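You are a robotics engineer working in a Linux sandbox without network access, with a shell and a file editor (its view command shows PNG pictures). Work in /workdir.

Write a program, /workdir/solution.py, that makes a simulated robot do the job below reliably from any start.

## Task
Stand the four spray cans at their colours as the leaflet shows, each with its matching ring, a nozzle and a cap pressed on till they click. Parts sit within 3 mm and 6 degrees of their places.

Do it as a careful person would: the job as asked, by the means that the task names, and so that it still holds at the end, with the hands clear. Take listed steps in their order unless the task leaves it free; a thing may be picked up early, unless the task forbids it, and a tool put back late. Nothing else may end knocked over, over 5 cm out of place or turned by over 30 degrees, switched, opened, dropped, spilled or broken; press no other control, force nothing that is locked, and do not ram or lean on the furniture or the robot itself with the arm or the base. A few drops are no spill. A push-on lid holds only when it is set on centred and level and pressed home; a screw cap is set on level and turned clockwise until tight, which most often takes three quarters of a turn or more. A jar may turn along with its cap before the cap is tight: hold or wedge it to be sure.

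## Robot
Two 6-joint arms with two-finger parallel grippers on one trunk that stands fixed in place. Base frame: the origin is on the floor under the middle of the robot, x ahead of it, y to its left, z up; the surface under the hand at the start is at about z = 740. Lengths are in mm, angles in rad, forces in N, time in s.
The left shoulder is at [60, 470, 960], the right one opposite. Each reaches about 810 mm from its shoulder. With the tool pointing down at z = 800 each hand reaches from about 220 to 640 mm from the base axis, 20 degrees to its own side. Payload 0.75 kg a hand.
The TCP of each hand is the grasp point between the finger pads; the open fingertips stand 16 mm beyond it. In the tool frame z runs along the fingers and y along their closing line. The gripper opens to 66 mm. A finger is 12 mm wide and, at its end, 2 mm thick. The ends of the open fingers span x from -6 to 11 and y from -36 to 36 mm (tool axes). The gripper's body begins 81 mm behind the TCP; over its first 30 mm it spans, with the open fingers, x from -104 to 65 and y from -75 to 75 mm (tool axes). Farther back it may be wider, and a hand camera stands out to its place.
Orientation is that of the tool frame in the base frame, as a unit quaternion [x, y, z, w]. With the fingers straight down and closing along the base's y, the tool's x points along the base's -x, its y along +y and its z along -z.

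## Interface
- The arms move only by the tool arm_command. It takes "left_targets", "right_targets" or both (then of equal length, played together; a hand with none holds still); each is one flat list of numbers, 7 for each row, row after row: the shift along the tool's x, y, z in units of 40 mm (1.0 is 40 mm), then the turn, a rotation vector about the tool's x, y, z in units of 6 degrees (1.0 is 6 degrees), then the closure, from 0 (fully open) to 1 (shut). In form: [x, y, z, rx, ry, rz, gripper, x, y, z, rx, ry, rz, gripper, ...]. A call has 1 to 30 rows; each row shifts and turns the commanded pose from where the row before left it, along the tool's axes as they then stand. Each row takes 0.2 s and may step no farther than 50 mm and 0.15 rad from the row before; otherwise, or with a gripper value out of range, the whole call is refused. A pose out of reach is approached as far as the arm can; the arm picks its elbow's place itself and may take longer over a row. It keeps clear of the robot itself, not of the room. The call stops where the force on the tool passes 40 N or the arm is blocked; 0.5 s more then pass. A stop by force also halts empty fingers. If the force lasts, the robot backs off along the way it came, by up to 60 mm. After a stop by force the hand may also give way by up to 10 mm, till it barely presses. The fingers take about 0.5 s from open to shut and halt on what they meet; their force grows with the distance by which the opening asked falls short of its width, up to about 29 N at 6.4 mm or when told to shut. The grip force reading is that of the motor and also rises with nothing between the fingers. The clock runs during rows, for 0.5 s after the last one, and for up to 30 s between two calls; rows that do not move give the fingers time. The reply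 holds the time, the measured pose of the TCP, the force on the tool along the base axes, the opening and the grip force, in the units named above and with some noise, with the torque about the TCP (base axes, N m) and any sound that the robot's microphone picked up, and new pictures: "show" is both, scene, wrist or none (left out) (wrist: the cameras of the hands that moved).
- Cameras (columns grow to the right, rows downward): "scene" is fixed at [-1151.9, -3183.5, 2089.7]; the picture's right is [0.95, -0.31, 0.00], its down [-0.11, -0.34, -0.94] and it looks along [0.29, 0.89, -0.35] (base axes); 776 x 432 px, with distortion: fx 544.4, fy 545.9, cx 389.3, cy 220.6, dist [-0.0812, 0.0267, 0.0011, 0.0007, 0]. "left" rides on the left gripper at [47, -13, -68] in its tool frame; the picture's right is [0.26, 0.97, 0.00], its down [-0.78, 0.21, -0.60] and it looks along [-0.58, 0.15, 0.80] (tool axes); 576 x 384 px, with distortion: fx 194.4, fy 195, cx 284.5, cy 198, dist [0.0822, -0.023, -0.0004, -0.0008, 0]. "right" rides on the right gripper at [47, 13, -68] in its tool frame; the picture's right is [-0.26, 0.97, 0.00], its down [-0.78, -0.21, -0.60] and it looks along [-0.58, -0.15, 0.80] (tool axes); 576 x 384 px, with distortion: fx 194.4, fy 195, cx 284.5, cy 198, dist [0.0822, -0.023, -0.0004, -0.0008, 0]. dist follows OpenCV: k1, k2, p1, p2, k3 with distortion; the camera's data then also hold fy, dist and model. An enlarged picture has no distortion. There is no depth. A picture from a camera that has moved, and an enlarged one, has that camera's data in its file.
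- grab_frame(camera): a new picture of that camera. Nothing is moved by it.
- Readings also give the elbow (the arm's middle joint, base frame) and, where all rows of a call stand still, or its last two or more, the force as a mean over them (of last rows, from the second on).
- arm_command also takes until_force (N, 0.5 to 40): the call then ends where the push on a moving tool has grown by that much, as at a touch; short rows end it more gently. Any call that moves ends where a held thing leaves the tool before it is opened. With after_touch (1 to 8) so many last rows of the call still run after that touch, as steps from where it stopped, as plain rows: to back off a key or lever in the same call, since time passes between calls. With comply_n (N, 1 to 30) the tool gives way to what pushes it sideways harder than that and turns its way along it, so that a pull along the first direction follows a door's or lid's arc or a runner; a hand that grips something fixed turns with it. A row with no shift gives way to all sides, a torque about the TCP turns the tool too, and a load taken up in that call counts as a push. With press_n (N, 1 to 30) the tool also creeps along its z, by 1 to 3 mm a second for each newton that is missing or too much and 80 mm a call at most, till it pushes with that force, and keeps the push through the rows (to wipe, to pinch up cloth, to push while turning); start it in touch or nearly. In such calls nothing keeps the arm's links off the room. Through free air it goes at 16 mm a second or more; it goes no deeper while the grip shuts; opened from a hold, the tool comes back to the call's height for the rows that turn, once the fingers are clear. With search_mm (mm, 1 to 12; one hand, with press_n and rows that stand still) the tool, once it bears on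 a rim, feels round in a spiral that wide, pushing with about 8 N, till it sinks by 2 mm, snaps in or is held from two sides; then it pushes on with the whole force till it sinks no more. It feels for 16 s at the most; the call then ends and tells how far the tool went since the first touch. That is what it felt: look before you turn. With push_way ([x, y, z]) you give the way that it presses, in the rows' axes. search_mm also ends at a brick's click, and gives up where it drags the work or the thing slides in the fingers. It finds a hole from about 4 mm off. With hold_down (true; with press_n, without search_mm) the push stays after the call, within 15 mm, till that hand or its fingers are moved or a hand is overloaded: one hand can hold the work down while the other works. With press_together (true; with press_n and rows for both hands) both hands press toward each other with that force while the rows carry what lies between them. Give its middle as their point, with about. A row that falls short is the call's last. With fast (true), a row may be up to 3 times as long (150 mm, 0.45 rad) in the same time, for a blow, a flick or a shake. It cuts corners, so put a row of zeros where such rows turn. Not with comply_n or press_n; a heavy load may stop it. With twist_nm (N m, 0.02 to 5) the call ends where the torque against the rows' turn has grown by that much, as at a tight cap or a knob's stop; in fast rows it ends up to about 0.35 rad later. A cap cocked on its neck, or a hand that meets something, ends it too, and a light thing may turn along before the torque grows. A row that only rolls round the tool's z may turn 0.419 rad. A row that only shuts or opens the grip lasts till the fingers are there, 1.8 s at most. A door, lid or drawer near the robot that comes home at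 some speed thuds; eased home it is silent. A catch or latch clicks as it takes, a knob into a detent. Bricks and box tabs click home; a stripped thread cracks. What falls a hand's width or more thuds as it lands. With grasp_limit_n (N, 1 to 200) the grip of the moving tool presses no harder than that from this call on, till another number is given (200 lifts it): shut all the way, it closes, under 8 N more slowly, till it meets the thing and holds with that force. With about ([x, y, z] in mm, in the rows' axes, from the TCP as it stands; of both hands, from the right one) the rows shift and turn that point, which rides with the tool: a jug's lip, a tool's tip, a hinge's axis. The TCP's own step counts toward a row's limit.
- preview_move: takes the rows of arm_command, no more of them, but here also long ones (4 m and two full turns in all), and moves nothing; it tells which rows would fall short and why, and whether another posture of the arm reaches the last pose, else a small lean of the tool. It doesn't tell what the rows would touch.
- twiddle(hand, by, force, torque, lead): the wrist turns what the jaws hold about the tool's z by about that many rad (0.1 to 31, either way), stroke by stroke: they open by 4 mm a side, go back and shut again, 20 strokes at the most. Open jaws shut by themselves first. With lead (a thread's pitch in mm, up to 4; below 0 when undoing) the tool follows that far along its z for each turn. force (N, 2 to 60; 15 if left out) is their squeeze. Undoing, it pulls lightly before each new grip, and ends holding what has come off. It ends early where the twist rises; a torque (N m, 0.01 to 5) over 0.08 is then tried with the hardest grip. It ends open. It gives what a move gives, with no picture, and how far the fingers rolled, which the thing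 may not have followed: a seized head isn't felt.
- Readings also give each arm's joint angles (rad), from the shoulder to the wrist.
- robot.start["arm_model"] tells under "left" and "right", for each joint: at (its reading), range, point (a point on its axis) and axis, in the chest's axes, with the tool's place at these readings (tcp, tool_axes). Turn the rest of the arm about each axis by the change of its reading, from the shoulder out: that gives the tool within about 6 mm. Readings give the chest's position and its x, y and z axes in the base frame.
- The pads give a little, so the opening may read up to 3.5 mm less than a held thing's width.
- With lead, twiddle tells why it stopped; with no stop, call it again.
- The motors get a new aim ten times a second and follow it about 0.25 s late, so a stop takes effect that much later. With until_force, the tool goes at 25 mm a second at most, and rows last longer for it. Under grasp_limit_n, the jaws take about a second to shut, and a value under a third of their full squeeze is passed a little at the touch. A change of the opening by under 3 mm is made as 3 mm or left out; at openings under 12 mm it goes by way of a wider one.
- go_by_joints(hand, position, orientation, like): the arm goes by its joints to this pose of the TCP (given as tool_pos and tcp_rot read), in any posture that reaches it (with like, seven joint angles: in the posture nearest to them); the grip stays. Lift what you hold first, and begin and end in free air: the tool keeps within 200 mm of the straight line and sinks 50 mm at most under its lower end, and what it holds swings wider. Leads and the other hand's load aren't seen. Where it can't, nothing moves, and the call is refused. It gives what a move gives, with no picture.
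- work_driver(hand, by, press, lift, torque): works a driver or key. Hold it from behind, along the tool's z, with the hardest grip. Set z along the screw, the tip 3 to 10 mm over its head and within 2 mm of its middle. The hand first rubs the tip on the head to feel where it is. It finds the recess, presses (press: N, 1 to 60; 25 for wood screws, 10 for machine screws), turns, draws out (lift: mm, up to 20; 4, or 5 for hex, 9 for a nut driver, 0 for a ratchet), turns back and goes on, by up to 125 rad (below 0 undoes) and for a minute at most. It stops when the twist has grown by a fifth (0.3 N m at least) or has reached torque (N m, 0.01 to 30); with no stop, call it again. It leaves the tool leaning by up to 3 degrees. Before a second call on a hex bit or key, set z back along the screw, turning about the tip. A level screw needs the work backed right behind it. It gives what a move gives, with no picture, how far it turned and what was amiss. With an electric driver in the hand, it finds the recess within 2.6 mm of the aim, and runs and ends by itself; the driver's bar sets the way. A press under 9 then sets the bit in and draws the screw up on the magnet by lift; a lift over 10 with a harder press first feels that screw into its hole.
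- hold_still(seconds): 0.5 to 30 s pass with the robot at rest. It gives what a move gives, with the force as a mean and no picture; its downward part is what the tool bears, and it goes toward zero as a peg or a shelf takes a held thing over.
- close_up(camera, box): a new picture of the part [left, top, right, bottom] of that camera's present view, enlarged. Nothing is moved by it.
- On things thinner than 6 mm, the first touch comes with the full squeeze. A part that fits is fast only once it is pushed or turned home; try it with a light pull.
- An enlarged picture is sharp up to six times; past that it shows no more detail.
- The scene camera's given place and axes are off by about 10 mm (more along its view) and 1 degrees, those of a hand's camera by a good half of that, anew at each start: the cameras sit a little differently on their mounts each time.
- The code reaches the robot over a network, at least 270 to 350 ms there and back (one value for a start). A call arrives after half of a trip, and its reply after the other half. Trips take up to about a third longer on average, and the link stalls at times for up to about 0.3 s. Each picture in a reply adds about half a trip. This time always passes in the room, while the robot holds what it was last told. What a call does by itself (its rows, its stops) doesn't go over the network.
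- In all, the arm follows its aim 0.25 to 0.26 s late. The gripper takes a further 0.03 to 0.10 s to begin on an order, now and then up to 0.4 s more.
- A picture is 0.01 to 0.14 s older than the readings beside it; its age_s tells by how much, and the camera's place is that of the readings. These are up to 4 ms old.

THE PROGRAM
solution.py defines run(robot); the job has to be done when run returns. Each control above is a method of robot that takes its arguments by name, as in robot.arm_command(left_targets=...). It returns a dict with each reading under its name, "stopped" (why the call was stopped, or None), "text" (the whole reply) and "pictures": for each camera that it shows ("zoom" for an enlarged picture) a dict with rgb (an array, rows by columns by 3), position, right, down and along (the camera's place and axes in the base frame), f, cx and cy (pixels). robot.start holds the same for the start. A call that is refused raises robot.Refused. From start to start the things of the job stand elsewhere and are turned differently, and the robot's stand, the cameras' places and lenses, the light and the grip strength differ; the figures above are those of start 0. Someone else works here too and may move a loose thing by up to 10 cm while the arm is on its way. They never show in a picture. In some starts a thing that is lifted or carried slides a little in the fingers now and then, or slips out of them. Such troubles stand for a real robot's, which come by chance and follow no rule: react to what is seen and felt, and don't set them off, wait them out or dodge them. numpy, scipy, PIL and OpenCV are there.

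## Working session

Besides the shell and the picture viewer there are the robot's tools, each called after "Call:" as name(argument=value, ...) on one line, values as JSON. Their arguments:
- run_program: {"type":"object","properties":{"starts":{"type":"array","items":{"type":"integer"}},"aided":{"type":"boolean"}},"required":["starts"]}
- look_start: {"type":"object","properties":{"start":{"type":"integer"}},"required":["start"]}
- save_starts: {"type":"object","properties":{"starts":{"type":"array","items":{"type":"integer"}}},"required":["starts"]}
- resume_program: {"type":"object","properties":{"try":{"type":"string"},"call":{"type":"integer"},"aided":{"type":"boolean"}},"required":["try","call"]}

Start 0 reads:
time_s: 0.0
left_tool_pos: [324.7, 141.1, 1017.4]
left_tcp_rot: [0.001, 1.0, 0.005, -0.003]
left_contact_force: [-0.7, -0.1, 0.5]
left_moment: [0.03, -0.03, 0.0]
left_width: 66.0
left_grip_force: 0.1
left_joint angles: [0.894, 0.227, 0.0, 1.415, 0.0, 1.511, 0.89]
left_elbow: [139.0, 371.8, 1239.1]
right_tool_pos: [355.2, -220.8, 1038.5]
right_tcp_rot: [0.0, 1.0, -0.003, -0.003]
right_contact_force: [-0.3, -0.2, -0.3]
right_moment: [0.0, -0.02, -0.01]
right_width: 66.0
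right_grip_force: 0.0
right_joint angles: [0.702, 0.098, 0.0, 1.52, 0.0, 1.534, 0.7]
right_elbow: [128.1, -413.0, 1252.9]
chest position: [-0.0, -0.0, 960.0]
chest axes: [[1.0, 0.0, 0.0], [0.0, 1.0, 0.0], [0.0, 0.0, 1.0]]
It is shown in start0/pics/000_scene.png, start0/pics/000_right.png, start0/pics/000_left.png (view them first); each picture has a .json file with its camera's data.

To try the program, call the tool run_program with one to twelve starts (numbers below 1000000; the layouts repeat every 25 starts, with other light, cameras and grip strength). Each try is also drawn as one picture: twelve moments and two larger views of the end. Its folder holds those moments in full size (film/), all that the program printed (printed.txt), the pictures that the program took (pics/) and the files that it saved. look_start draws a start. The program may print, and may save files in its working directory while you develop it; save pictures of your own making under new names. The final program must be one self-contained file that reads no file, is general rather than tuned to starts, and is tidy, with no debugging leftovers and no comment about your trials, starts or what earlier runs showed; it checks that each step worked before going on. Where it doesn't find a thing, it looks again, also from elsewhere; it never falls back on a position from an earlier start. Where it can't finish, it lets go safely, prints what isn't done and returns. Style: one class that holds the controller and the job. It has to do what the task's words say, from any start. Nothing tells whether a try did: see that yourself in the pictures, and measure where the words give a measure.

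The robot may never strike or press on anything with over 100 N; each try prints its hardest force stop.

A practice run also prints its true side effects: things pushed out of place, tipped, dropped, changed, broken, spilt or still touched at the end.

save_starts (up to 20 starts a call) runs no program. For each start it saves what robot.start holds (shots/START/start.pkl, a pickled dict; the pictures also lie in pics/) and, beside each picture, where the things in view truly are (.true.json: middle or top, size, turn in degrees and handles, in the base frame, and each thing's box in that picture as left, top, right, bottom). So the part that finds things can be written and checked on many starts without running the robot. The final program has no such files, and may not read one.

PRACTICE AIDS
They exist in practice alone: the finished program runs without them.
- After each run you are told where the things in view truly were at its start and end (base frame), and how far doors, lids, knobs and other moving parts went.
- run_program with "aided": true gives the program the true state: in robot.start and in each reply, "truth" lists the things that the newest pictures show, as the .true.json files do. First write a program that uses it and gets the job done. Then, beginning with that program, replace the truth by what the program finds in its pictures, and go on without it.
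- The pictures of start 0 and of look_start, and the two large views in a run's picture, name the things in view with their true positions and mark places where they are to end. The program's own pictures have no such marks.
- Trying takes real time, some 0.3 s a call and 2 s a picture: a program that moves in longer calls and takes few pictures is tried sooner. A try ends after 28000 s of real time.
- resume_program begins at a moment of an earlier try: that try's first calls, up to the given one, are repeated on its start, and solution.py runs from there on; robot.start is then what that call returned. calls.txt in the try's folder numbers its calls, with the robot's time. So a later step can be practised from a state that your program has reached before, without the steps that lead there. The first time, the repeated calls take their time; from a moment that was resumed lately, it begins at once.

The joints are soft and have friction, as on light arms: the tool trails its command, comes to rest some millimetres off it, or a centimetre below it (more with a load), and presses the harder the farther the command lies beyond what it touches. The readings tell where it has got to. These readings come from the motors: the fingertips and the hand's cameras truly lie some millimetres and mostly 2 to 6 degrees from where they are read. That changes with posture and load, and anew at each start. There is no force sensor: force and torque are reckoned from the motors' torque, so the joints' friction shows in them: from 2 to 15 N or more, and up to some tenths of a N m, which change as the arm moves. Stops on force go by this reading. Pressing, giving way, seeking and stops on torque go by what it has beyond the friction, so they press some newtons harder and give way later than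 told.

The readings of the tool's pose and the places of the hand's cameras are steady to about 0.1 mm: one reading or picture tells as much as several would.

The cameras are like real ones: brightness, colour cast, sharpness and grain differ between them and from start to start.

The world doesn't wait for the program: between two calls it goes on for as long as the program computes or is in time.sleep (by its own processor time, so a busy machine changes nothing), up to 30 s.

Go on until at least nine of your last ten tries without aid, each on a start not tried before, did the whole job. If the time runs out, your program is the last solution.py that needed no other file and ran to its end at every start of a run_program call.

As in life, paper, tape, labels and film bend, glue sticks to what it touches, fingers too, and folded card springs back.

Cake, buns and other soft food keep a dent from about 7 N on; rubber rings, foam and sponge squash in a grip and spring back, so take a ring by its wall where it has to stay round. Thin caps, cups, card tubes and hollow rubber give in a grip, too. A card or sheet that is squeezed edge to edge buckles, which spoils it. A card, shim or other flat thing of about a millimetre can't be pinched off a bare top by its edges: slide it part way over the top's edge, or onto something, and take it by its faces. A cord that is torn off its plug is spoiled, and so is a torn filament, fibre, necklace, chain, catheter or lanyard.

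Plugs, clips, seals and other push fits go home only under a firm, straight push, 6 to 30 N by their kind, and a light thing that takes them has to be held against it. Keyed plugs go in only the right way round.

```bash
cd /workdir; ls -laR . | head -50; cat start0/pics/*.json; nproc; free -g; python3 -V
```

```text
.:
total 16
drwxr-xr-x  4 agent agent 4096 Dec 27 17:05 .
drwxr-xr-x 22 root  root  4096 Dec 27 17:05 ..
drwxr-xr-x  2 agent agent 4096 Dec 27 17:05 pics
drwxr-xr-x  3 agent agent 4096 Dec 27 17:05 start0

./pics:
total 8
drwxr-xr-x 2 agent agent 4096 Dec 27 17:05 .
drwxr-xr-x 4 agent agent 4096 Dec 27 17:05 ..

./start0:
total 12
drwxr-xr-x 3 agent agent 4096 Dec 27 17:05 .
drwxr-xr-x 4 agent agent 4096 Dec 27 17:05 ..
drwxr-xr-x 2 agent agent 4096 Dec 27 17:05 pics

./start0/pics:
total 1204
drwxr-xr-x 2 agent agent   4096 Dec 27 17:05 .
drwxr-xr-x 3 agent agent   4096 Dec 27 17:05 ..
-rw-r--r-- 1 agent agent    273 Jan  1  1970 000_left.json
-rw-r--r-- 1 agent agent 299972 Jan  1  1970 000_left.png
-rw-r--r-- 1 agent agent    278 Jan  1  1970 000_right.json
-rw-r--r-- 1 agent agent 338958 Jan  1  1970 000_right.png
-rw-r--r-- 1 agent agent    278 Jan  1  1970 000_scene.json
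-rw-r--r-- 1 agent agent 569310 Jan  1  1970 000_scene.png
{"position": [278.0, 128.1, 1085.2], "right": [-0.256, 0.9667, 0.0117], "down": [0.7799, 0.1993, 0.5933], "along": [0.5711, 0.161, -0.8049], "f": 194.4, "cx": 284.5, "cy": 198.0, "fy": 195.0, "dist": [0.0822, -0.023, -0.0004, -0.0008, 0], "model": "radial", "age_s": 0.045}{"position": [308.9, -208.2, 1105.9], "right": [0.2552, 0.9669, -0.0084], "down": [0.7801, -0.2008, 0.5925], "along": [0.5712, -0.1577, -0.8055], "f": 194.4, "cx": 284.5, "cy": 198.0, "fy": 195.0, "dist": [0.0822, -0.023, -0.0004, -0.0008, 0], "model": "radial", "age_s": 0.022}{"position": [-1151.9, -3183.5, 2089.7], "right": [0.9497, -0.3131, 0.0], "down": [-0.1108, -0.3361, -0.9353], "along": [0.2928, 0.8883, -0.3539], "f": 544.4, "cx": 389.3, "cy": 220.6, "fy": 545.9, "dist": [-0.0812, 0.0267, 0.0011, 0.0007, 0], "model": "radial", "age_s": 0.045}2
               total        used        free      shared  buff/cache   available
Mem:               3           0           3           0           0           3
Swap:              0           0           0
Python 3.13.15
```

View /workdir/start0/pics/000_scene.png

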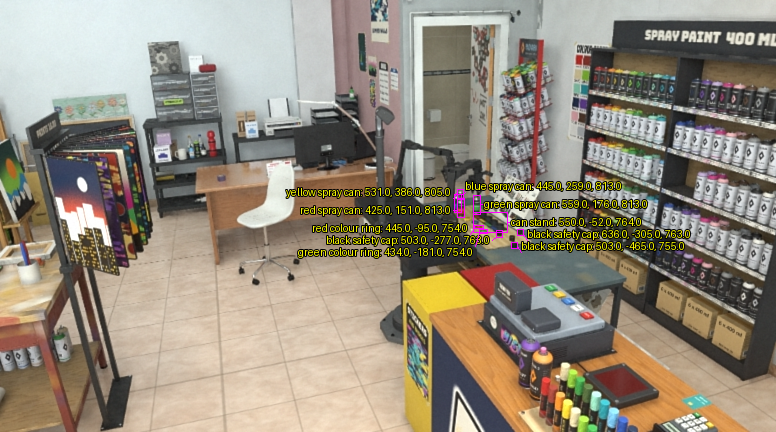

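View /workdir/start0/pics/000_right.png

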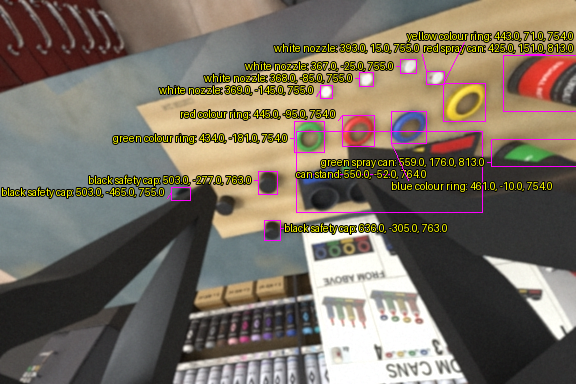

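View /workdir/start0/pics/000_left.png

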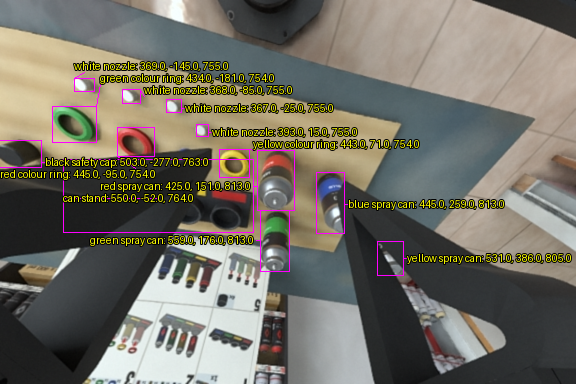

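Call:
save_starts(starts=[0,1,2,3,4,5,6,7,8,9,10,11,12])

```text
shots/0: start.pkl, pics/000_scene.true.json, pics/000_right.true.json, pics/000_left.true.json
shots/1: start.pkl, pics/000_scene.true.json, pics/000_right.true.json, pics/000_left.true.json
shots/2: start.pkl, pics/000_scene.true.json, pics/000_right.true.json, pics/000_left.true.json
shots/3: start.pkl, pics/000_scene.true.json, pics/000_right.true.json, pics/000_left.true.json
shots/4: start.pkl, pics/000_scene.true.json, pics/000_right.true.json, pics/000_left.true.json
shots/5: start.pkl, pics/000_scene.true.json, pics/000_right.true.json, pics/000_left.true.json
shots/6: start.pkl, pics/000_scene.true.json, pics/000_right.true.json, pics/000_left.true.json
shots/7: start.pkl, pics/000_scene.true.json, pics/000_right.true.json, pics/000_left.true.json
shots/8: start.pkl, pics/000_scene.true.json, pics/000_right.true.json, pics/000_left.true.json
shots/9: start.pkl, pics/000_scene.true.json, pics/000_right.true.json, pics/000_left.true.json
shots/10: start.pkl, pics/000_scene.true.json, pics/000_right.true.json, pics/000_left.true.json
shots/11: start.pkl, pics/000_scene.true.json, pics/000_right.true.json, pics/000_left.true.json
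shots/12: start.pkl, pics/000_scene.true.json, pics/000_right.true.json, pics/000_left.true.json
```

Call:
look_start(start=1)

```text
time_s: 0.0
left_tool_pos: [378.8, 258.6, 1072.3]
left_tcp_rot: [0.0, 1.0, 0.003, -0.004]
left_contact_force: [-0.1, 0.0, -0.6]
left_moment: [-0.06, -0.01, -0.01]
left_width: 65.9
left_grip_force: 0.0
left_joint angles: [0.585, 0.087, 0.0, 1.422, 0.0, 1.644, 0.585]
left_elbow: [131.1, 422.9, 1254.0]
right_tool_pos: [285.2, -53.2, 1074.8]
right_tcp_rot: [0.0, 1.0, -0.006, -0.003]
right_contact_force: [1.2, -0.1, -0.4]
right_moment: [0.06, 0.03, 0.01]
right_width: 65.9
right_grip_force: 0.1
right_joint angles: [1.075, 0.454, 0.0, 0.88, 0.0, 1.822, 1.075]
right_elbow: [148.0, -307.0, 1204.3]
chest position: [-0.1, 0.0, 960.1]
chest axes: [[1.0, 0.0, 0.0], [0.0, 1.0, 0.0], [0.0, 0.0, 1.0]]
pictures: runs/002_start1/pics/000_scene.png, runs/002_start1/pics/000_right.png, runs/002_start1/pics/000_left.png
```

```bash
cd /workdir; cat shots/0/pics/000_left.true.json; echo; cat shots/0/pics/000_scene.true.json; echo; python3 -c "
import pickle
d=pickle.load(open('shots/0/start.pkl','rb'))
for k,v in d.items():
    if k=='pictures':
        for c,p in v.items(): print(c,{a:(b if a!='rgb' else b.shape) for a,b in p.items()})
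    else: print(k,repr(v))
"
```

```text
{"time_s": 0.0, "things": [{"name": "can stand", "centre": [550.0, -52.0, 764.0], "size": [330.0, 96.0, 32.0], "yaw": -89.0, "tilt": 0, "foot_top_z": [748.0, 780.0], "box": [63, 159, 253, 232]}, {"name": "red spray can", "centre": [425.0, 151.0, 813.0], "size": [52.0, 52.0, 131.0], "yaw": 81.0, "tilt": 0, "foot_top_z": [748.0, 879.0], "box": [257, 150, 294, 210]}, {"name": "yellow spray can", "centre": [531.0, 386.0, 805.0], "size": [52.0, 52.0, 131.0], "yaw": 2.0, "tilt": 0, "foot_top_z": [740.0, 871.0], "box": [377, 241, 403, 275]}, {"name": "green spray can", "centre": [559.0, 176.0, 813.0], "size": [52.0, 52.0, 131.0], "yaw": 90.0, "tilt": 0, "foot_top_z": [748.0, 879.0], "box": [260, 210, 289, 271]}, {"name": "blue spray can", "centre": [445.0, 259.0, 813.0], "size": [52.0, 52.0, 131.0], "yaw": -10.0, "tilt": 0, "foot_top_z": [748.0, 879.0], "box": [316, 172, 344, 233]}, {"name": "red colour ring", "centre": [445.0, -95.0, 754.0], "size": [52.0, 52.0, 11.0], "yaw": -89.0, "tilt": 0, "foot_top_z": [748.0, 759.0], "box": [117, 127, 154, 156]}, {"name": "white nozzle", "centre": [393.0, 15.0, 755.0], "size": [15.0, 15.0, 15.0], "yaw": -21.0, "tilt": 0, "foot_top_z": [748.0, 763.0], "box": [196, 124, 208, 136]}, {"name": "black safety cap", "centre": [503.0, -277.0, 763.0], "size": [37.0, 37.0, 30.0], "yaw": 88.0, "tilt": 0, "foot_top_z": [748.0, 778.0], "box": [-5, 140, 41, 167]}, {"name": "yellow colour ring", "centre": [443.0, 71.0, 754.0], "size": [52.0, 52.0, 11.0], "yaw": -89.0, "tilt": 0, "foot_top_z": [748.0, 759.0], "box": [219, 149, 249, 177]}, {"name": "white nozzle", "centre": [367.0, -25.0, 755.0], "size": [15.0, 15.0, 15.0], "yaw": -89.0, "tilt": 0, "foot_top_z": [748.0, 763.0], "box": [166, 99, 181, 112]}, {"name":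 "black safety cap", "centre": [503.0, -465.0, 755.0], "size": [37.0, 37.0, 30.0], "yaw": 21.0, "tilt": 0, "foot_top_z": [740.0, 770.0]}, {"name": "green colour ring", "centre": [434.0, -181.0, 754.0], "size": [52.0, 52.0, 11.0], "yaw": 12.0, "tilt": 0, "foot_top_z": [748.0, 759.0], "box": [52, 106, 96, 142]}, {"name": "white nozzle", "centre": [368.0, -85.0, 755.0], "size": [15.0, 15.0, 15.0], "yaw": -89.0, "tilt": 0, "foot_top_z": [748.0, 763.0], "box": [122, 89, 140, 103]}, {"name": "black safety cap", "centre": [636.0, -305.0, 763.0], "size": [37.0, 37.0, 30.0], "yaw": -48.0, "tilt": 0, "foot_top_z": [748.0, 778.0]}, {"name": "blue colour ring", "centre": [461.0, -10.0, 754.0], "size": [52.0, 52.0, 11.0], "yaw": 95.0, "tilt": 0, "foot_top_z": [748.0, 759.0]}, {"name": "white nozzle", "centre": [369.0, -145.0, 755.0], "size": [15.0, 15.0, 15.0], "yaw": -89.0, "tilt": 0, "foot_top_z": [748.0, 763.0], "box": [74, 78, 94, 91]}]}
{"time_s": 0.0, "things": [{"name": "can stand", "centre": [550.0, -52.0, 764.0], "size": [330.0, 96.0, 32.0], "yaw": -89.0, "tilt": 0, "foot_top_z": [748.0, 780.0], "box": [473, 212, 507, 232]}, {"name": "red spray can", "centre": [425.0, 151.0, 813.0], "size": [52.0, 52.0, 131.0], "yaw": 81.0, "tilt": 0, "foot_top_z": [748.0, 879.0], "box": [457, 198, 464, 217]}, {"name": "yellow spray can", "centre": [531.0, 386.0, 805.0], "size": [52.0, 52.0, 131.0], "yaw": 2.0, "tilt": 0, "foot_top_z": [740.0, 871.0], "box": [457, 189, 463, 199]}, {"name": "green spray can", "centre": [559.0, 176.0, 813.0], "size": [52.0, 52.0, 131.0], "yaw": 90.0, "tilt": 0, "foot_top_z": [748.0, 879.0], "box": [473, 195, 480, 214]}, {"name": "blue spray can", "centre": [445.0, 259.0, 813.0], "size": [52.0, 52.0, 131.0], "yaw": -10.0, "tilt": 0, "foot_top_z": [748.0, 879.0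], "box": [454, 194, 461, 212]}, {"name": "red colour ring", "centre": [445.0, -95.0, 754.0], "size": [52.0, 52.0, 11.0], "yaw": -89.0, "tilt": 0, "foot_top_z": [748.0, 759.0], "box": [474, 225, 483, 228]}, {"name": "white nozzle", "centre": [393.0, 15.0, 755.0], "size": [15.0, 15.0, 15.0], "yaw": -21.0, "tilt": 0, "foot_top_z": [748.0, 763.0]}, {"name": "black safety cap", "centre": [503.0, -277.0, 763.0], "size": [37.0, 37.0, 30.0], "yaw": 88.0, "tilt": 0, "foot_top_z": [748.0, 778.0], "box": [496, 230, 502, 237]}, {"name": "yellow colour ring", "centre": [443.0, 71.0, 754.0], "size": [52.0, 52.0, 11.0], "yaw": -89.0, "tilt": 0, "foot_top_z": [748.0, 759.0]}, {"name": "white nozzle", "centre": [367.0, -25.0, 755.0], "size": [15.0, 15.0, 15.0], "yaw": -89.0, "tilt": 0, "foot_top_z": [748.0, 763.0]}, {"name": "black safety cap", "centre": [503.0, -465.0, 755.0], "size": [37.0, 37.0, 30.0], "yaw": 21.0, "tilt": 0, "foot_top_z": [740.0, 770.0], "box": [511, 242, 517, 248]}, {"name": "green colour ring", "centre": [434.0, -181.0, 754.0], "size": [52.0, 52.0, 11.0], "yaw": 12.0, "tilt": 0, "foot_top_z": [748.0, 759.0], "box": [479, 229, 487, 233]}, {"name": "white nozzle", "centre": [368.0, -85.0, 755.0], "size": [15.0, 15.0, 15.0], "yaw": -89.0, "tilt": 0, "foot_top_z": [748.0, 763.0]}, {"name": "black safety cap", "centre": [636.0, -305.0, 763.0], "size": [37.0, 37.0, 30.0], "yaw": -48.0, "tilt": 0, "foot_top_z": [748.0, 778.0], "box": [517, 229, 523, 235]}, {"name": "blue colour ring", "centre": [461.0, -10.0, 754.0], "size": [52.0, 52.0, 11.0], "yaw": 95.0, "tilt": 0, "foot_top_z": [748.0, 759.0]}, {"name": "white nozzle", "centre": [369.0, -145.0, 755.0], "size": [15.0, 15.0, 15.0], "yaw": -89.0, "tilt": 0, "foot_top_z": [748.0, 763.0]}]}
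stopped None
text 'time_s: 0.0\nleft_tool_pos: [324.7, 141.1, 1017.4]\nleft_tcp_rot: [0.001, 1.0, 0.005, -0.003]\nleft_contact_force: [-0.7, -0.1, 0.5]\nleft_moment: [0.03, -0.03, 0.0]\nleft_width: 66.0\nleft_grip_force: 0.1\nleft_joint angles: [0.894, 0.227, 0.0, 1.415, 0.0, 1.511, 0.89]\nleft_elbow: [139.0, 371.8, 1239.1]\nright_tool_pos: [355.2, -220.8, 1038.5]\nright_tcp_rot: [0.0, 1.0, -0.003, -0.003]\nright_contact_force: [-0.3, -0.2, -0.3]\nright_moment: [0.0, -0.02, -0.01]\nright_width: 66.0\nright_grip_force: 0.0\nright_joint angles: [0.702, 0.098, 0.0, 1.52, 0.0, 1.534, 0.7]\nright_elbow: [128.1, -413.0, 1252.9]\nchest position: [-0.0, -0.0, 960.0]\nchest axes: [[1.0, 0.0, 0.0], [0.0, 1.0, 0.0], [0.0, 0.0, 1.0]]'
time_s 0.0
left_tool_pos [324.7, 141.1, 1017.4]
left_tcp_rot [0.001, 1.0, 0.005, -0.003]
left_contact_force [-0.7, -0.1, 0.5]
left_moment [0.03, -0.03, 0.0]
left_width 66.0
left_grip_force 0.1
left_joint angles [0.894, 0.227, 0.0, 1.415, 0.0, 1.511, 0.89]
left_elbow [139.0, 371.8, 1239.1]
right_tool_pos [355.2, -220.8, 1038.5]
right_tcp_rot [0.0, 1.0, -0.003, -0.003]
right_contact_force [-0.3, -0.2, -0.3]
right_moment [0.0, -0.02, -0.01]
right_width 66.0
right_grip_force 0.0
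right_joint angles [0.702, 0.098, 0.0, 1.52, 0.0, 1.534, 0.7]
right_elbow [128.1, -413.0, 1252.9]
chest position [-0.0, -0.0, 960.0]
chest axes [[1.0, 0.0, 0.0], [0.0, 1.0, 0.0], [0.0, 0.0, 1.0]]
scene {'position': array([-1151.9, -3183.5,  2089.7]), 'right': array([ 0.9497, -0.3131,  0.    ]), 'down': array([-0.1108, -0.3361, -0.9353]), 'along': array([ 0.2928,  0.8883, -0.3539]), 'f': 544.4, 'cx': 389.3, 'cy': 220.6, 'fy': 545.9, 'dist': array([-0.0812,  0.0267,  0.0011,  0.0007,  0.    ]), 'model': 'radial', 'age_s': 0.045, 'rgb': (432, 776, 3)}
right {'position': array([ 308.9, -208.2, 1105.9]), 'right': array([ 0.2552,  0.9669, -0.0084]), 'down': array([ 0.7801, -0.2008,  0.5925]), 'along': array([ 0.5712, -0.1577, -0.8055]), 'f': 194.4, 'cx': 284.5, 'cy': 198.0, 'fy': 195.0, 'dist': array([ 0.0822, -0.023 , -0.0004, -0.0008,  0.    ]), 'model': 'radial', 'age_s': 0.022, 'rgb': (384, 576, 3)}
left {'position': array([ 278. ,  128.1, 1085.2]), 'right': array([-0.256 ,  0.9667,  0.0117]), 'down': array([0.7799, 0.1993, 0.5933]), 'along': array([ 0.5711,  0.161 , -0.8049]), 'f': 194.4, 'cx': 284.5, 'cy': 198.0, 'fy': 195.0, 'dist': array([ 0.0822, -0.023 , -0.0004, -0.0008,  0.    ]), 'model': 'radial', 'age_s': 0.045, 'rgb': (384, 576, 3)}
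arm_model {'left': {'at': [0.89291, 0.22707, 0.0, 1.41633, 0.00017, 1.51128, 0.89082], 'range': [[-3.05433, 3.05433], [-1.81514, 1.22173], [0.0, 0.0], [0.03491, 3.10669], [-3.05433, 3.05433], [-1.8326, 2.19911], [-3.05433, 3.05433]], 'point': [[60.0, 470.0, -48.1], [60.0, 470.0, 0.0], [60.0, 470.0, 0.0], [138.7, 372.2, 278.9], [263.8, 216.8, 264.4], [326.4, 139.1, 257.1], [325.5, 140.2, 152.4]], 'axis': [[0.0, 0.0, -1.0], [0.7789, 0.6271, 0.0], [0.0, 0.0, 0.0], [0.7789, 0.6271, 0.0], [-0.6254, 0.7769, 0.0725], [0.7789, 0.6271, -0.0002], [0.0084, -0.0101, 0.9999]], 'slides': [False, False, False, False, False, False, False], 'tcp': [324.8, 141.1, 57.4], 'tool_axes': [[-1.0, 0.0013, 0.0076], [0.0013, 0.9999, 0.0101], [-0.0076, 0.0101, -0.9999]]}, 'right': {'at': [0.70075, 0.09809, 0.0, 1.52071, 0.00017, 1.53345, 0.70075], 'range': [[-3.05433, 3.05433], [-1.81514, 1.22173], [0.0, 0.0], [0.03491, 3.10669], [-3.05433, 3.05433], [-1.8326, 2.19911], [-3.05433, 3.05433]], 'point': [[60.0, -470.0, -48.0], [60.0, -470.0, 0.0], [60.0, -470.0, 0.0], [127.8, -412.8, 292.7], [280.4, -284.0, 283.1], [356.8, -219.6, 278.3], [355.9, -220.3, 173.6]], 'axis': [[0.0, 0.0, 1.0], [-0.6448, 0.7643, 0.0], [0.0, 0.0, 0.0], [-0.6448, 0.7643, 0.0], [0.7634, 0.6441, -0.048], [-0.6448, 0.7643, 0.0001], [-0.0083, -0.0068, -0.9999]], 'slides': [False, False, False, False, False, False, False], 'tcp': [355.2, -221.0, 78.6], 'tool_axes': [[-1.0, 0.0007, 0.0075], [0.0007, 1.0, -0.0068], [-0.0075, -0.0068, -0.9999]]}}
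```

View /workdir/runs/002_start1/pics/000_right.png

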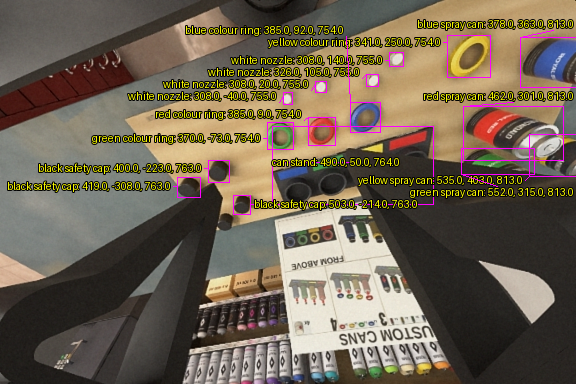

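View /workdir/runs/002_start1/pics/000_left.png

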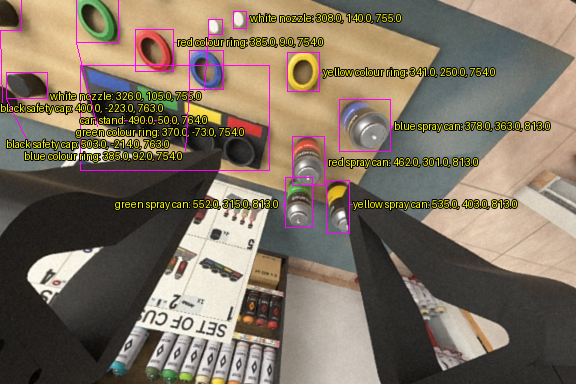

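Call:
save_starts(starts=[13,14,15,16,17,18,19,20,21,22,23,24])

```text
shots/13: start.pkl, pics/000_scene.true.json, pics/000_right.true.json, pics/000_left.true.json
shots/14: start.pkl, pics/000_scene.true.json, pics/000_right.true.json, pics/000_left.true.json
shots/15: start.pkl, pics/000_scene.true.json, pics/000_right.true.json, pics/000_left.true.json
shots/16: start.pkl, pics/000_scene.true.json, pics/000_right.true.json, pics/000_left.true.json
shots/17: start.pkl, pics/000_scene.true.json, pics/000_right.true.json, pics/000_left.true.json
shots/18: start.pkl, pics/000_scene.true.json, pics/000_right.true.json, pics/000_left.true.json
shots/19: start.pkl, pics/000_scene.true.json, pics/000_right.true.json, pics/000_left.true.json
shots/20: start.pkl, pics/000_scene.true.json, pics/000_right.true.json, pics/000_left.true.json
shots/21: start.pkl, pics/000_scene.true.json, pics/000_right.true.json, pics/000_left.true.json
shots/22: start.pkl, pics/000_scene.true.json, pics/000_right.true.json, pics/000_left.true.json
shots/23: start.pkl, pics/000_scene.true.json, pics/000_right.true.json, pics/000_left.true.json
shots/24: start.pkl, pics/000_scene.true.json, pics/000_right.true.json, pics/000_left.true.json
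```

```bash
cd /workdir; cat > lay.py <<'E'
import json,pickle,glob,numpy as np
for s in range(25):
    th={}
    best=None
    for c in ['scene','left','right']:
        t=json.load(open(f'shots/{s}/pics/000_{c}.true.json'))['things']
        if best is None or len(t)>len(best): best=t
    d=pickle.load(open(f'shots/{s}/start.pkl','rb'))
    print('==',s,len(best),d['left_tool_pos'],d['right_tool_pos'])
    for t in sorted(best,key=lambda t:t['name'].split()[-1]):
        print('   ',t['name'],t['centre'],t['size'],t['yaw'],t['tilt'],t['foot_top_z'])
E
python3 lay.py | head -130
```

```text
== 0 16 [324.7, 141.1, 1017.4] [355.2, -220.8, 1038.5]
    red spray can [425.0, 151.0, 813.0] [52.0, 52.0, 131.0] 81.0 0 [748.0, 879.0]
    yellow spray can [531.0, 386.0, 805.0] [52.0, 52.0, 131.0] 2.0 0 [740.0, 871.0]
    green spray can [559.0, 176.0, 813.0] [52.0, 52.0, 131.0] 90.0 0 [748.0, 879.0]
    blue spray can [445.0, 259.0, 813.0] [52.0, 52.0, 131.0] -10.0 0 [748.0, 879.0]
    black safety cap [503.0, -277.0, 763.0] [37.0, 37.0, 30.0] 88.0 0 [748.0, 778.0]
    black safety cap [503.0, -465.0, 755.0] [37.0, 37.0, 30.0] 21.0 0 [740.0, 770.0]
    black safety cap [636.0, -305.0, 763.0] [37.0, 37.0, 30.0] -48.0 0 [748.0, 778.0]
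    white nozzle [393.0, 15.0, 755.0] [15.0, 15.0, 15.0] -21.0 0 [748.0, 763.0]
    white nozzle [367.0, -25.0, 755.0] [15.0, 15.0, 15.0] -89.0 0 [748.0, 763.0]
    white nozzle [368.0, -85.0, 755.0] [15.0, 15.0, 15.0] -89.0 0 [748.0, 763.0]
    white nozzle [369.0, -145.0, 755.0] [15.0, 15.0, 15.0] -89.0 0 [748.0, 763.0]
    red colour ring [445.0, -95.0, 754.0] [52.0, 52.0, 11.0] -89.0 0 [748.0, 759.0]
    yellow colour ring [443.0, 71.0, 754.0] [52.0, 52.0, 11.0] -89.0 0 [748.0, 759.0]
    green colour ring [434.0, -181.0, 754.0] [52.0, 52.0, 11.0] 12.0 0 [748.0, 759.0]
    blue colour ring [461.0, -10.0, 754.0] [52.0, 52.0, 11.0] 95.0 0 [748.0, 759.0]
    can stand [550.0, -52.0, 764.0] [330.0, 96.0, 32.0] -89.0 0 [748.0, 780.0]
== 1 16 [378.8, 258.6, 1072.3] [285.2, -53.2, 1074.8]
    red spray can [462.0, 301.0, 813.0] [52.0, 52.0, 131.0] 25.0 0 [748.0, 879.0]
    yellow spray can [535.0, 403.0, 813.0] [52.0, 52.0, 131.0] -58.0 0 [748.0, 879.0]
    green spray can [552.0, 315.0, 813.0] [52.0, 52.0, 131.0] -179.0 0 [748.0, 879.0]
    blue spray can [378.0, 363.0, 813.0] [52.0, 52.0, 131.0] -72.0 0 [748.0, 879.0]
    black safety cap [400.0, -223.0, 763.0] [37.0, 37.0, 30.0] 42.0 0 [748.0, 778.0]
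    black safety cap [419.0, -308.0, 763.0] [37.0, 37.0, 30.0] -5.0 0 [748.0, 778.0]
    black safety cap [503.0, -214.0, 763.0] [37.0, 37.0, 30.0] 100.0 0 [748.0, 778.0]
    white nozzle [308.0, 140.0, 755.0] [15.0, 15.0, 15.0] -90.0 0 [748.0, 763.0]
    white nozzle [326.0, 105.0, 755.0] [15.0, 15.0, 15.0] -50.0 0 [748.0, 763.0]
    white nozzle [308.0, 20.0, 755.0] [15.0, 15.0, 15.0] -90.0 0 [748.0, 763.0]
    white nozzle [308.0, -40.0, 755.0] [15.0, 15.0, 15.0] -90.0 0 [748.0, 763.0]
    red colour ring [385.0, 9.0, 754.0] [52.0, 52.0, 11.0] -90.0 0 [748.0, 759.0]
    yellow colour ring [341.0, 250.0, 754.0] [52.0, 52.0, 11.0] -39.0 0 [748.0, 759.0]
    green colour ring [370.0, -73.0, 754.0] [52.0, 52.0, 11.0] -134.0 0 [748.0, 759.0]
    blue colour ring [385.0, 92.0, 754.0] [52.0, 52.0, 11.0] -90.0 0 [748.0, 759.0]
    can stand [490.0, 50.0, 764.0] [330.0, 96.0, 32.0] -90.0 0 [748.0, 780.0]
== 2 16 [377.9, 275.5, 1045.8] [343.4, -86.0, 987.7]
    red spray can [410.0, 303.0, 813.0] [52.0, 52.0, 131.0] -88.0 0 [748.0, 879.0]
    yellow spray can [499.0, 541.0, 766.0] [52.0, 52.0, 131.0] -178.0 90 [736.0, 795.0]
    green spray can [548.0, 318.0, 813.0] [52.0, 52.0, 131.0] 40.0 0 [748.0, 879.0]
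    blue spray can [388.0, 534.0, 766.0] [52.0, 52.0, 131.0] 178.0 90 [731.0, 801.0]
    black safety cap [429.0, -187.0, 763.0] [37.0, 37.0, 30.0] -88.0 0 [748.0, 778.0]
    black safety cap [439.0, -342.0, 760.0] [37.0, 37.0, 30.0] -127.0 19 [737.0, 783.0]
    black safety cap [523.0, -206.0, 763.0] [37.0, 37.0, 30.0] -16.0 0 [748.0, 778.0]
    white nozzle [304.0, 143.0, 755.0] [15.0, 15.0, 15.0] -88.0 0 [748.0, 763.0]
    white nozzle [306.0, 83.0, 755.0] [15.0, 15.0, 15.0] -88.0 0 [748.0, 763.0]
    white nozzle [308.0, 23.0, 755.0] [15.0, 15.0, 15.0] -88.0 0 [748.0, 763.0]
    white nozzle [338.0, -36.0, 755.0] [15.0, 15.0, 15.0] 154.0 0 [748.0, 763.0]
    red colour ring [386.0, 15.0, 754.0] [52.0, 52.0, 11.0] -88.0 0 [748.0, 759.0]
    yellow colour ring [359.0, 225.0, 754.0] [52.0, 52.0, 11.0] 131.0 0 [748.0, 759.0]
    green colour ring [382.0, -127.0, 754.0] [52.0, 52.0, 11.0] 14.0 0 [748.0, 759.0]
    blue colour ring [383.0, 98.0, 754.0] [52.0, 52.0, 11.0] -88.0 0 [748.0, 759.0]
    can stand [523.0, 49.0, 764.0] [330.0, 96.0, 32.0] 95.0 0 [748.0, 780.0]
== 3 16 [335.5, 113.7, 1030.0] [324.8, -141.4, 1045.2]
    red spray can [445.0, 204.0, 813.0] [52.0, 52.0, 131.0] -112.0 0 [748.0, 879.0]
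    yellow spray can [584.0, 432.0, 766.0] [52.0, 52.0, 131.0] -176.0 90 [731.0, 801.0]
    green spray can [659.0, 194.0, 813.0] [52.0, 52.0, 131.0] 167.0 0 [748.0, 879.0]
    blue spray can [480.0, 324.0, 813.0] [52.0, 52.0, 131.0] -43.0 0 [748.0, 879.0]
    black safety cap [493.0, -296.0, 763.0] [37.0, 37.0, 30.0] 56.0 0 [748.0, 778.0]
    black safety cap [528.0, -429.0, 763.0] [37.0, 37.0, 30.0] -25.0 0 [748.0, 778.0]
    black safety cap [679.0, -308.0, 763.0] [37.0, 37.0, 30.0] -140.0 0 [748.0, 778.0]
    white nozzle [413.0, 39.0, 755.0] [15.0, 15.0, 15.0] 78.0 0 [748.0, 763.0]
    white nozzle [429.0, -43.0, 755.0] [15.0, 15.0, 15.0] -94.0 0 [748.0, 763.0]
    white nozzle [405.0, -79.0, 755.0] [15.0, 15.0, 15.0] -89.0 0 [748.0, 763.0]
    white nozzle [406.0, -139.0, 755.0] [15.0, 15.0, 15.0] -89.0 0 [748.0, 763.0]
    red colour ring [482.0, -90.0, 754.0] [52.0, 52.0, 11.0] -89.0 0 [748.0, 759.0]
    yellow colour ring [451.0, 115.0, 754.0] [52.0, 52.0, 11.0] -111.0 0 [748.0, 759.0]
    green colour ring [496.0, -208.0, 754.0] [52.0, 52.0, 11.0] -94.0 0 [748.0, 759.0]
    blue colour ring [481.0, -7.0, 754.0] [52.0, 52.0, 11.0] -89.0 0 [748.0, 759.0]
    can stand [587.0, -47.0, 764.0] [330.0, 96.0, 32.0] -89.0 0 [748.0, 780.0]
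== 4 16 [407.9, 339.5, 1013.4] [353.4, -1.9, 958.2]
    red spray can [376.0, 345.0, 813.0] [52.0, 52.0, 131.0] -91.0 0 [748.0, 879.0]
    yellow spray can [412.0, 441.0, 813.0] [52.0, 52.0, 131.0] -114.0 0 [748.0, 879.0]
    green spray can [510.0, 330.0, 813.0] [52.0, 52.0, 131.0] 170.0 0 [748.0, 879.0]
    blue spray can [299.0, 388.0, 813.0] [52.0, 52.0, 131.0] -110.0 0 [748.0, 879.0]
    black safety cap [297.0, -180.0, 763.0] [37.0, 37.0, 30.0] -36.0 0 [748.0, 778.0]
    black safety cap [370.0, -224.0, 763.0] [37.0, 37.0, 30.0] -91.0 0 [748.0, 778.0]
    black safety cap [433.0, -128.0, 763.0] [37.0, 37.0, 30.0] -127.0 0 [748.0, 778.0]
    white nozzle [262.0, 192.0, 755.0] [15.0, 15.0, 15.0] -91.0 0 [748.0, 763.0]
    white nozzle [262.0, 132.0, 755.0] [15.0, 15.0, 15.0] -91.0 0 [748.0, 763.0]
    white nozzle [261.0, 72.0, 755.0] [15.0, 15.0, 15.0] -91.0 0 [748.0, 763.0]
    white nozzle [260.0, 12.0, 755.0] [15.0, 15.0, 15.0] -91.0 0 [748.0, 763.0]
    red colour ring [338.0, 60.0, 754.0] [52.0, 52.0, 11.0] -91.0 0 [748.0, 759.0]
    yellow colour ring [309.0, 243.0, 754.0] [52.0, 52.0, 11.0] -85.0 0 [748.0, 759.0]
    green colour ring [332.0, -41.0, 754.0] [52.0, 52.0, 11.0] -74.0 0 [748.0, 759.0]
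    blue colour ring [324.0, 140.0, 754.0] [52.0, 52.0, 11.0] -55.0 0 [748.0, 759.0]
    can stand [443.0, 100.0, 764.0] [330.0, 96.0, 32.0] -91.0 0 [748.0, 780.0]
== 5 16 [332.6, 121.9, 995.2] [367.7, -198.8, 1023.9]
    red spray can [512.0, 182.0, 813.0] [52.0, 52.0, 131.0] 154.0 0 [748.0, 879.0]
    yellow spray can [561.0, 325.0, 813.0] [52.0, 52.0, 131.0] 55.0 0 [748.0, 879.0]
    green spray can [593.0, 157.0, 813.0] [52.0, 52.0, 131.0] 96.0 0 [748.0, 879.0]
    blue spray can [433.0, 238.0, 813.0] [52.0, 52.0, 131.0] 164.0 0 [748.0, 879.0]
    black safety cap [395.0, -240.0, 763.0] [37.0, 37.0, 30.0] -102.0 0 [748.0, 778.0]
    black safety cap [481.0, -401.0, 763.0] [37.0, 37.0, 30.0] -106.0 0 [748.0, 778.0]
    black safety cap [575.0, -264.0, 763.0] [37.0, 37.0, 30.0] -32.0 0 [748.0, 778.0]
    white nozzle [362.0, 47.0, 755.0] [15.0, 15.0, 15.0] -92.0 0 [748.0, 763.0]
    white nozzle [376.0, -8.0, 755.0] [15.0, 15.0, 15.0] 46.0 0 [748.0, 763.0]
    white nozzle [358.0, -73.0, 755.0] [15.0, 15.0, 15.0] -92.0 0 [748.0, 763.0]
    white nozzle [356.0, -133.0, 755.0] [15.0, 15.0, 15.0] -92.0 0 [748.0, 763.0]
    red colour ring [434.0, -86.0, 754.0] [52.0, 52.0, 11.0] -92.0 0 [748.0, 759.0]
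    yellow colour ring [425.0, 126.0, 754.0] [52.0, 52.0, 11.0] 75.0 0 [748.0, 759.0]
    green colour ring [432.0, -169.0, 754.0] [52.0, 52.0, 11.0] -92.0 0 [748.0, 759.0]
    blue colour ring [437.0, -3.0, 754.0] [52.0, 52.0, 11.0] -92.0 0 [748.0, 759.0]
    can stand [541.0, -49.0, 764.0] [330.0, 96.0, 32.0] -92.0 0 [748.0, 780.0]
== 6 15 [374.5, 312.2, 1069.2] [352.8, -23.2, 958.5]
    custom can board [370.0, 50.0, 744.0] [780.0, 320.0, 8.0] -90.0 0 [740.0, 748.0]
    red spray can [304.0, 248.0, 813.0] [52.0, 52.0, 131.0] 104.0 0 [748.0, 879.0]
    yellow spray can [449.0, 540.0, 766.0] [52.0, 52.0, 131.0] -1.0 90 [738.0, 794.0]
    green spray can [453.0, 262.0, 813.0] [52.0, 52.0, 131.0] -172.0 0 [748.0, 879.0]
    blue spray can [349.0, 428.0, 813.0] [52.0, 52.0, 131.0] -150.0 0 [748.0, 879.0]
    black safety cap [293.0, -225.0, 763.0] [37.0, 37.0, 30.0] 23.0 0 [748.0, 778.0]
    black safety cap [405.0, -271.0, 763.0] [37.0, 37.0, 30.0] -136.0 0 [748.0, 778.0]
    black safety cap [433.0, -169.0, 763.0] [37.0, 37.0, 30.0] 110.0 0 [748.0, 778.0]
    black safety cap [440.0, -356.0, 759.0] [37.0, 37.0, 30.0] -21.0 15 [739.0, 780.0]
    custom can leaflet [664.0, 70.0, 873.0] [420.0, 193.0, 265.0] -89.0 0 [740.0, 1005.0]
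    red colour ring [335.0, 9.0, 754.0] [52.0, 52.0, 11.0] -90.0 0 [748.0, 759.0]
    yellow colour ring [335.0, 175.0, 754.0] [52.0, 52.0, 11.0] -90.0 0 [748.0, 759.0]
    green colour ring [324.0, -67.0, 754.0] [52.0, 52.0, 11.0] -36.0 0 [748.0, 759.0]
    blue colour ring [335.0, 92.0, 754.0] [52.0, 52.0, 11.0] -90.0 0 [748.0, 759.0]
    can stand [440.0, 50.0, 764.0] [330.0, 96.0, 32.0] -90.0 0 [748.0, 780.0]
== 7 16 [449.6, 309.4, 1017.7] [284.6, -55.0, 1051.3]
    red spray can [470.0, 249.0, 813.0] [52.0, 52.0, 131.0] -97.0 0 [748.0, 879.0]
    yellow spray can [534.0, 474.0, 805.0] [52.0, 52.0, 131.0] -40.0 0 [740.0, 871.0]
    green spray can [600.0, 270.0, 813.0] [52.0, 52.0, 131.0] -37.0 0 [748.0, 879.0]
    blue spray can [452.0, 383.0, 813.0] [52.0, 52.0, 131.0] -2.0 0 [748.0, 879.0]
    black safety cap [501.0, -232.0, 763.0] [37.0, 37.0, 30.0] -73.0 0 [748.0, 778.0]
    black safety cap [559.0, -302.0, 763.0] [37.0, 37.0, 30.0] 99.0 0 [748.0, 778.0]
    black safety cap [652.0, -178.0, 763.0] [37.0, 37.0, 30.0] -108.0 0 [748.0, 778.0]
    white nozzle [418.0, 130.0, 755.0] [15.0, 15.0, 15.0] -90.0 0 [748.0, 763.0]
    white nozzle [418.0, 70.0, 755.0] [15.0, 15.0, 15.0] -90.0 0 [748.0, 763.0]
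    white nozzle [419.0, 33.0, 755.0] [15.0, 15.0, 15.0] -78.0 0 [748.0, 763.0]
    white nozzle [417.0, -50.0, 755.0] [15.0, 15.0, 15.0] -90.0 0 [748.0, 763.0]Traceback (most recent call last):
  File "/workdir/lay.py", line 11, in <module>
    print('   ',t['name'],t['centre'],t['size'],t['yaw'],t['tilt'],t['foot_top_z'])
    ~~~~~^^^^^^^^^^^^^^^^^^^^^^^^^^^^^^^^^^^^^^^^^^^^^^^^^^^^^^^^^^^^^^^^^^^^^^^^^^
BrokenPipeError: [Errno 32] Broken pipe
```

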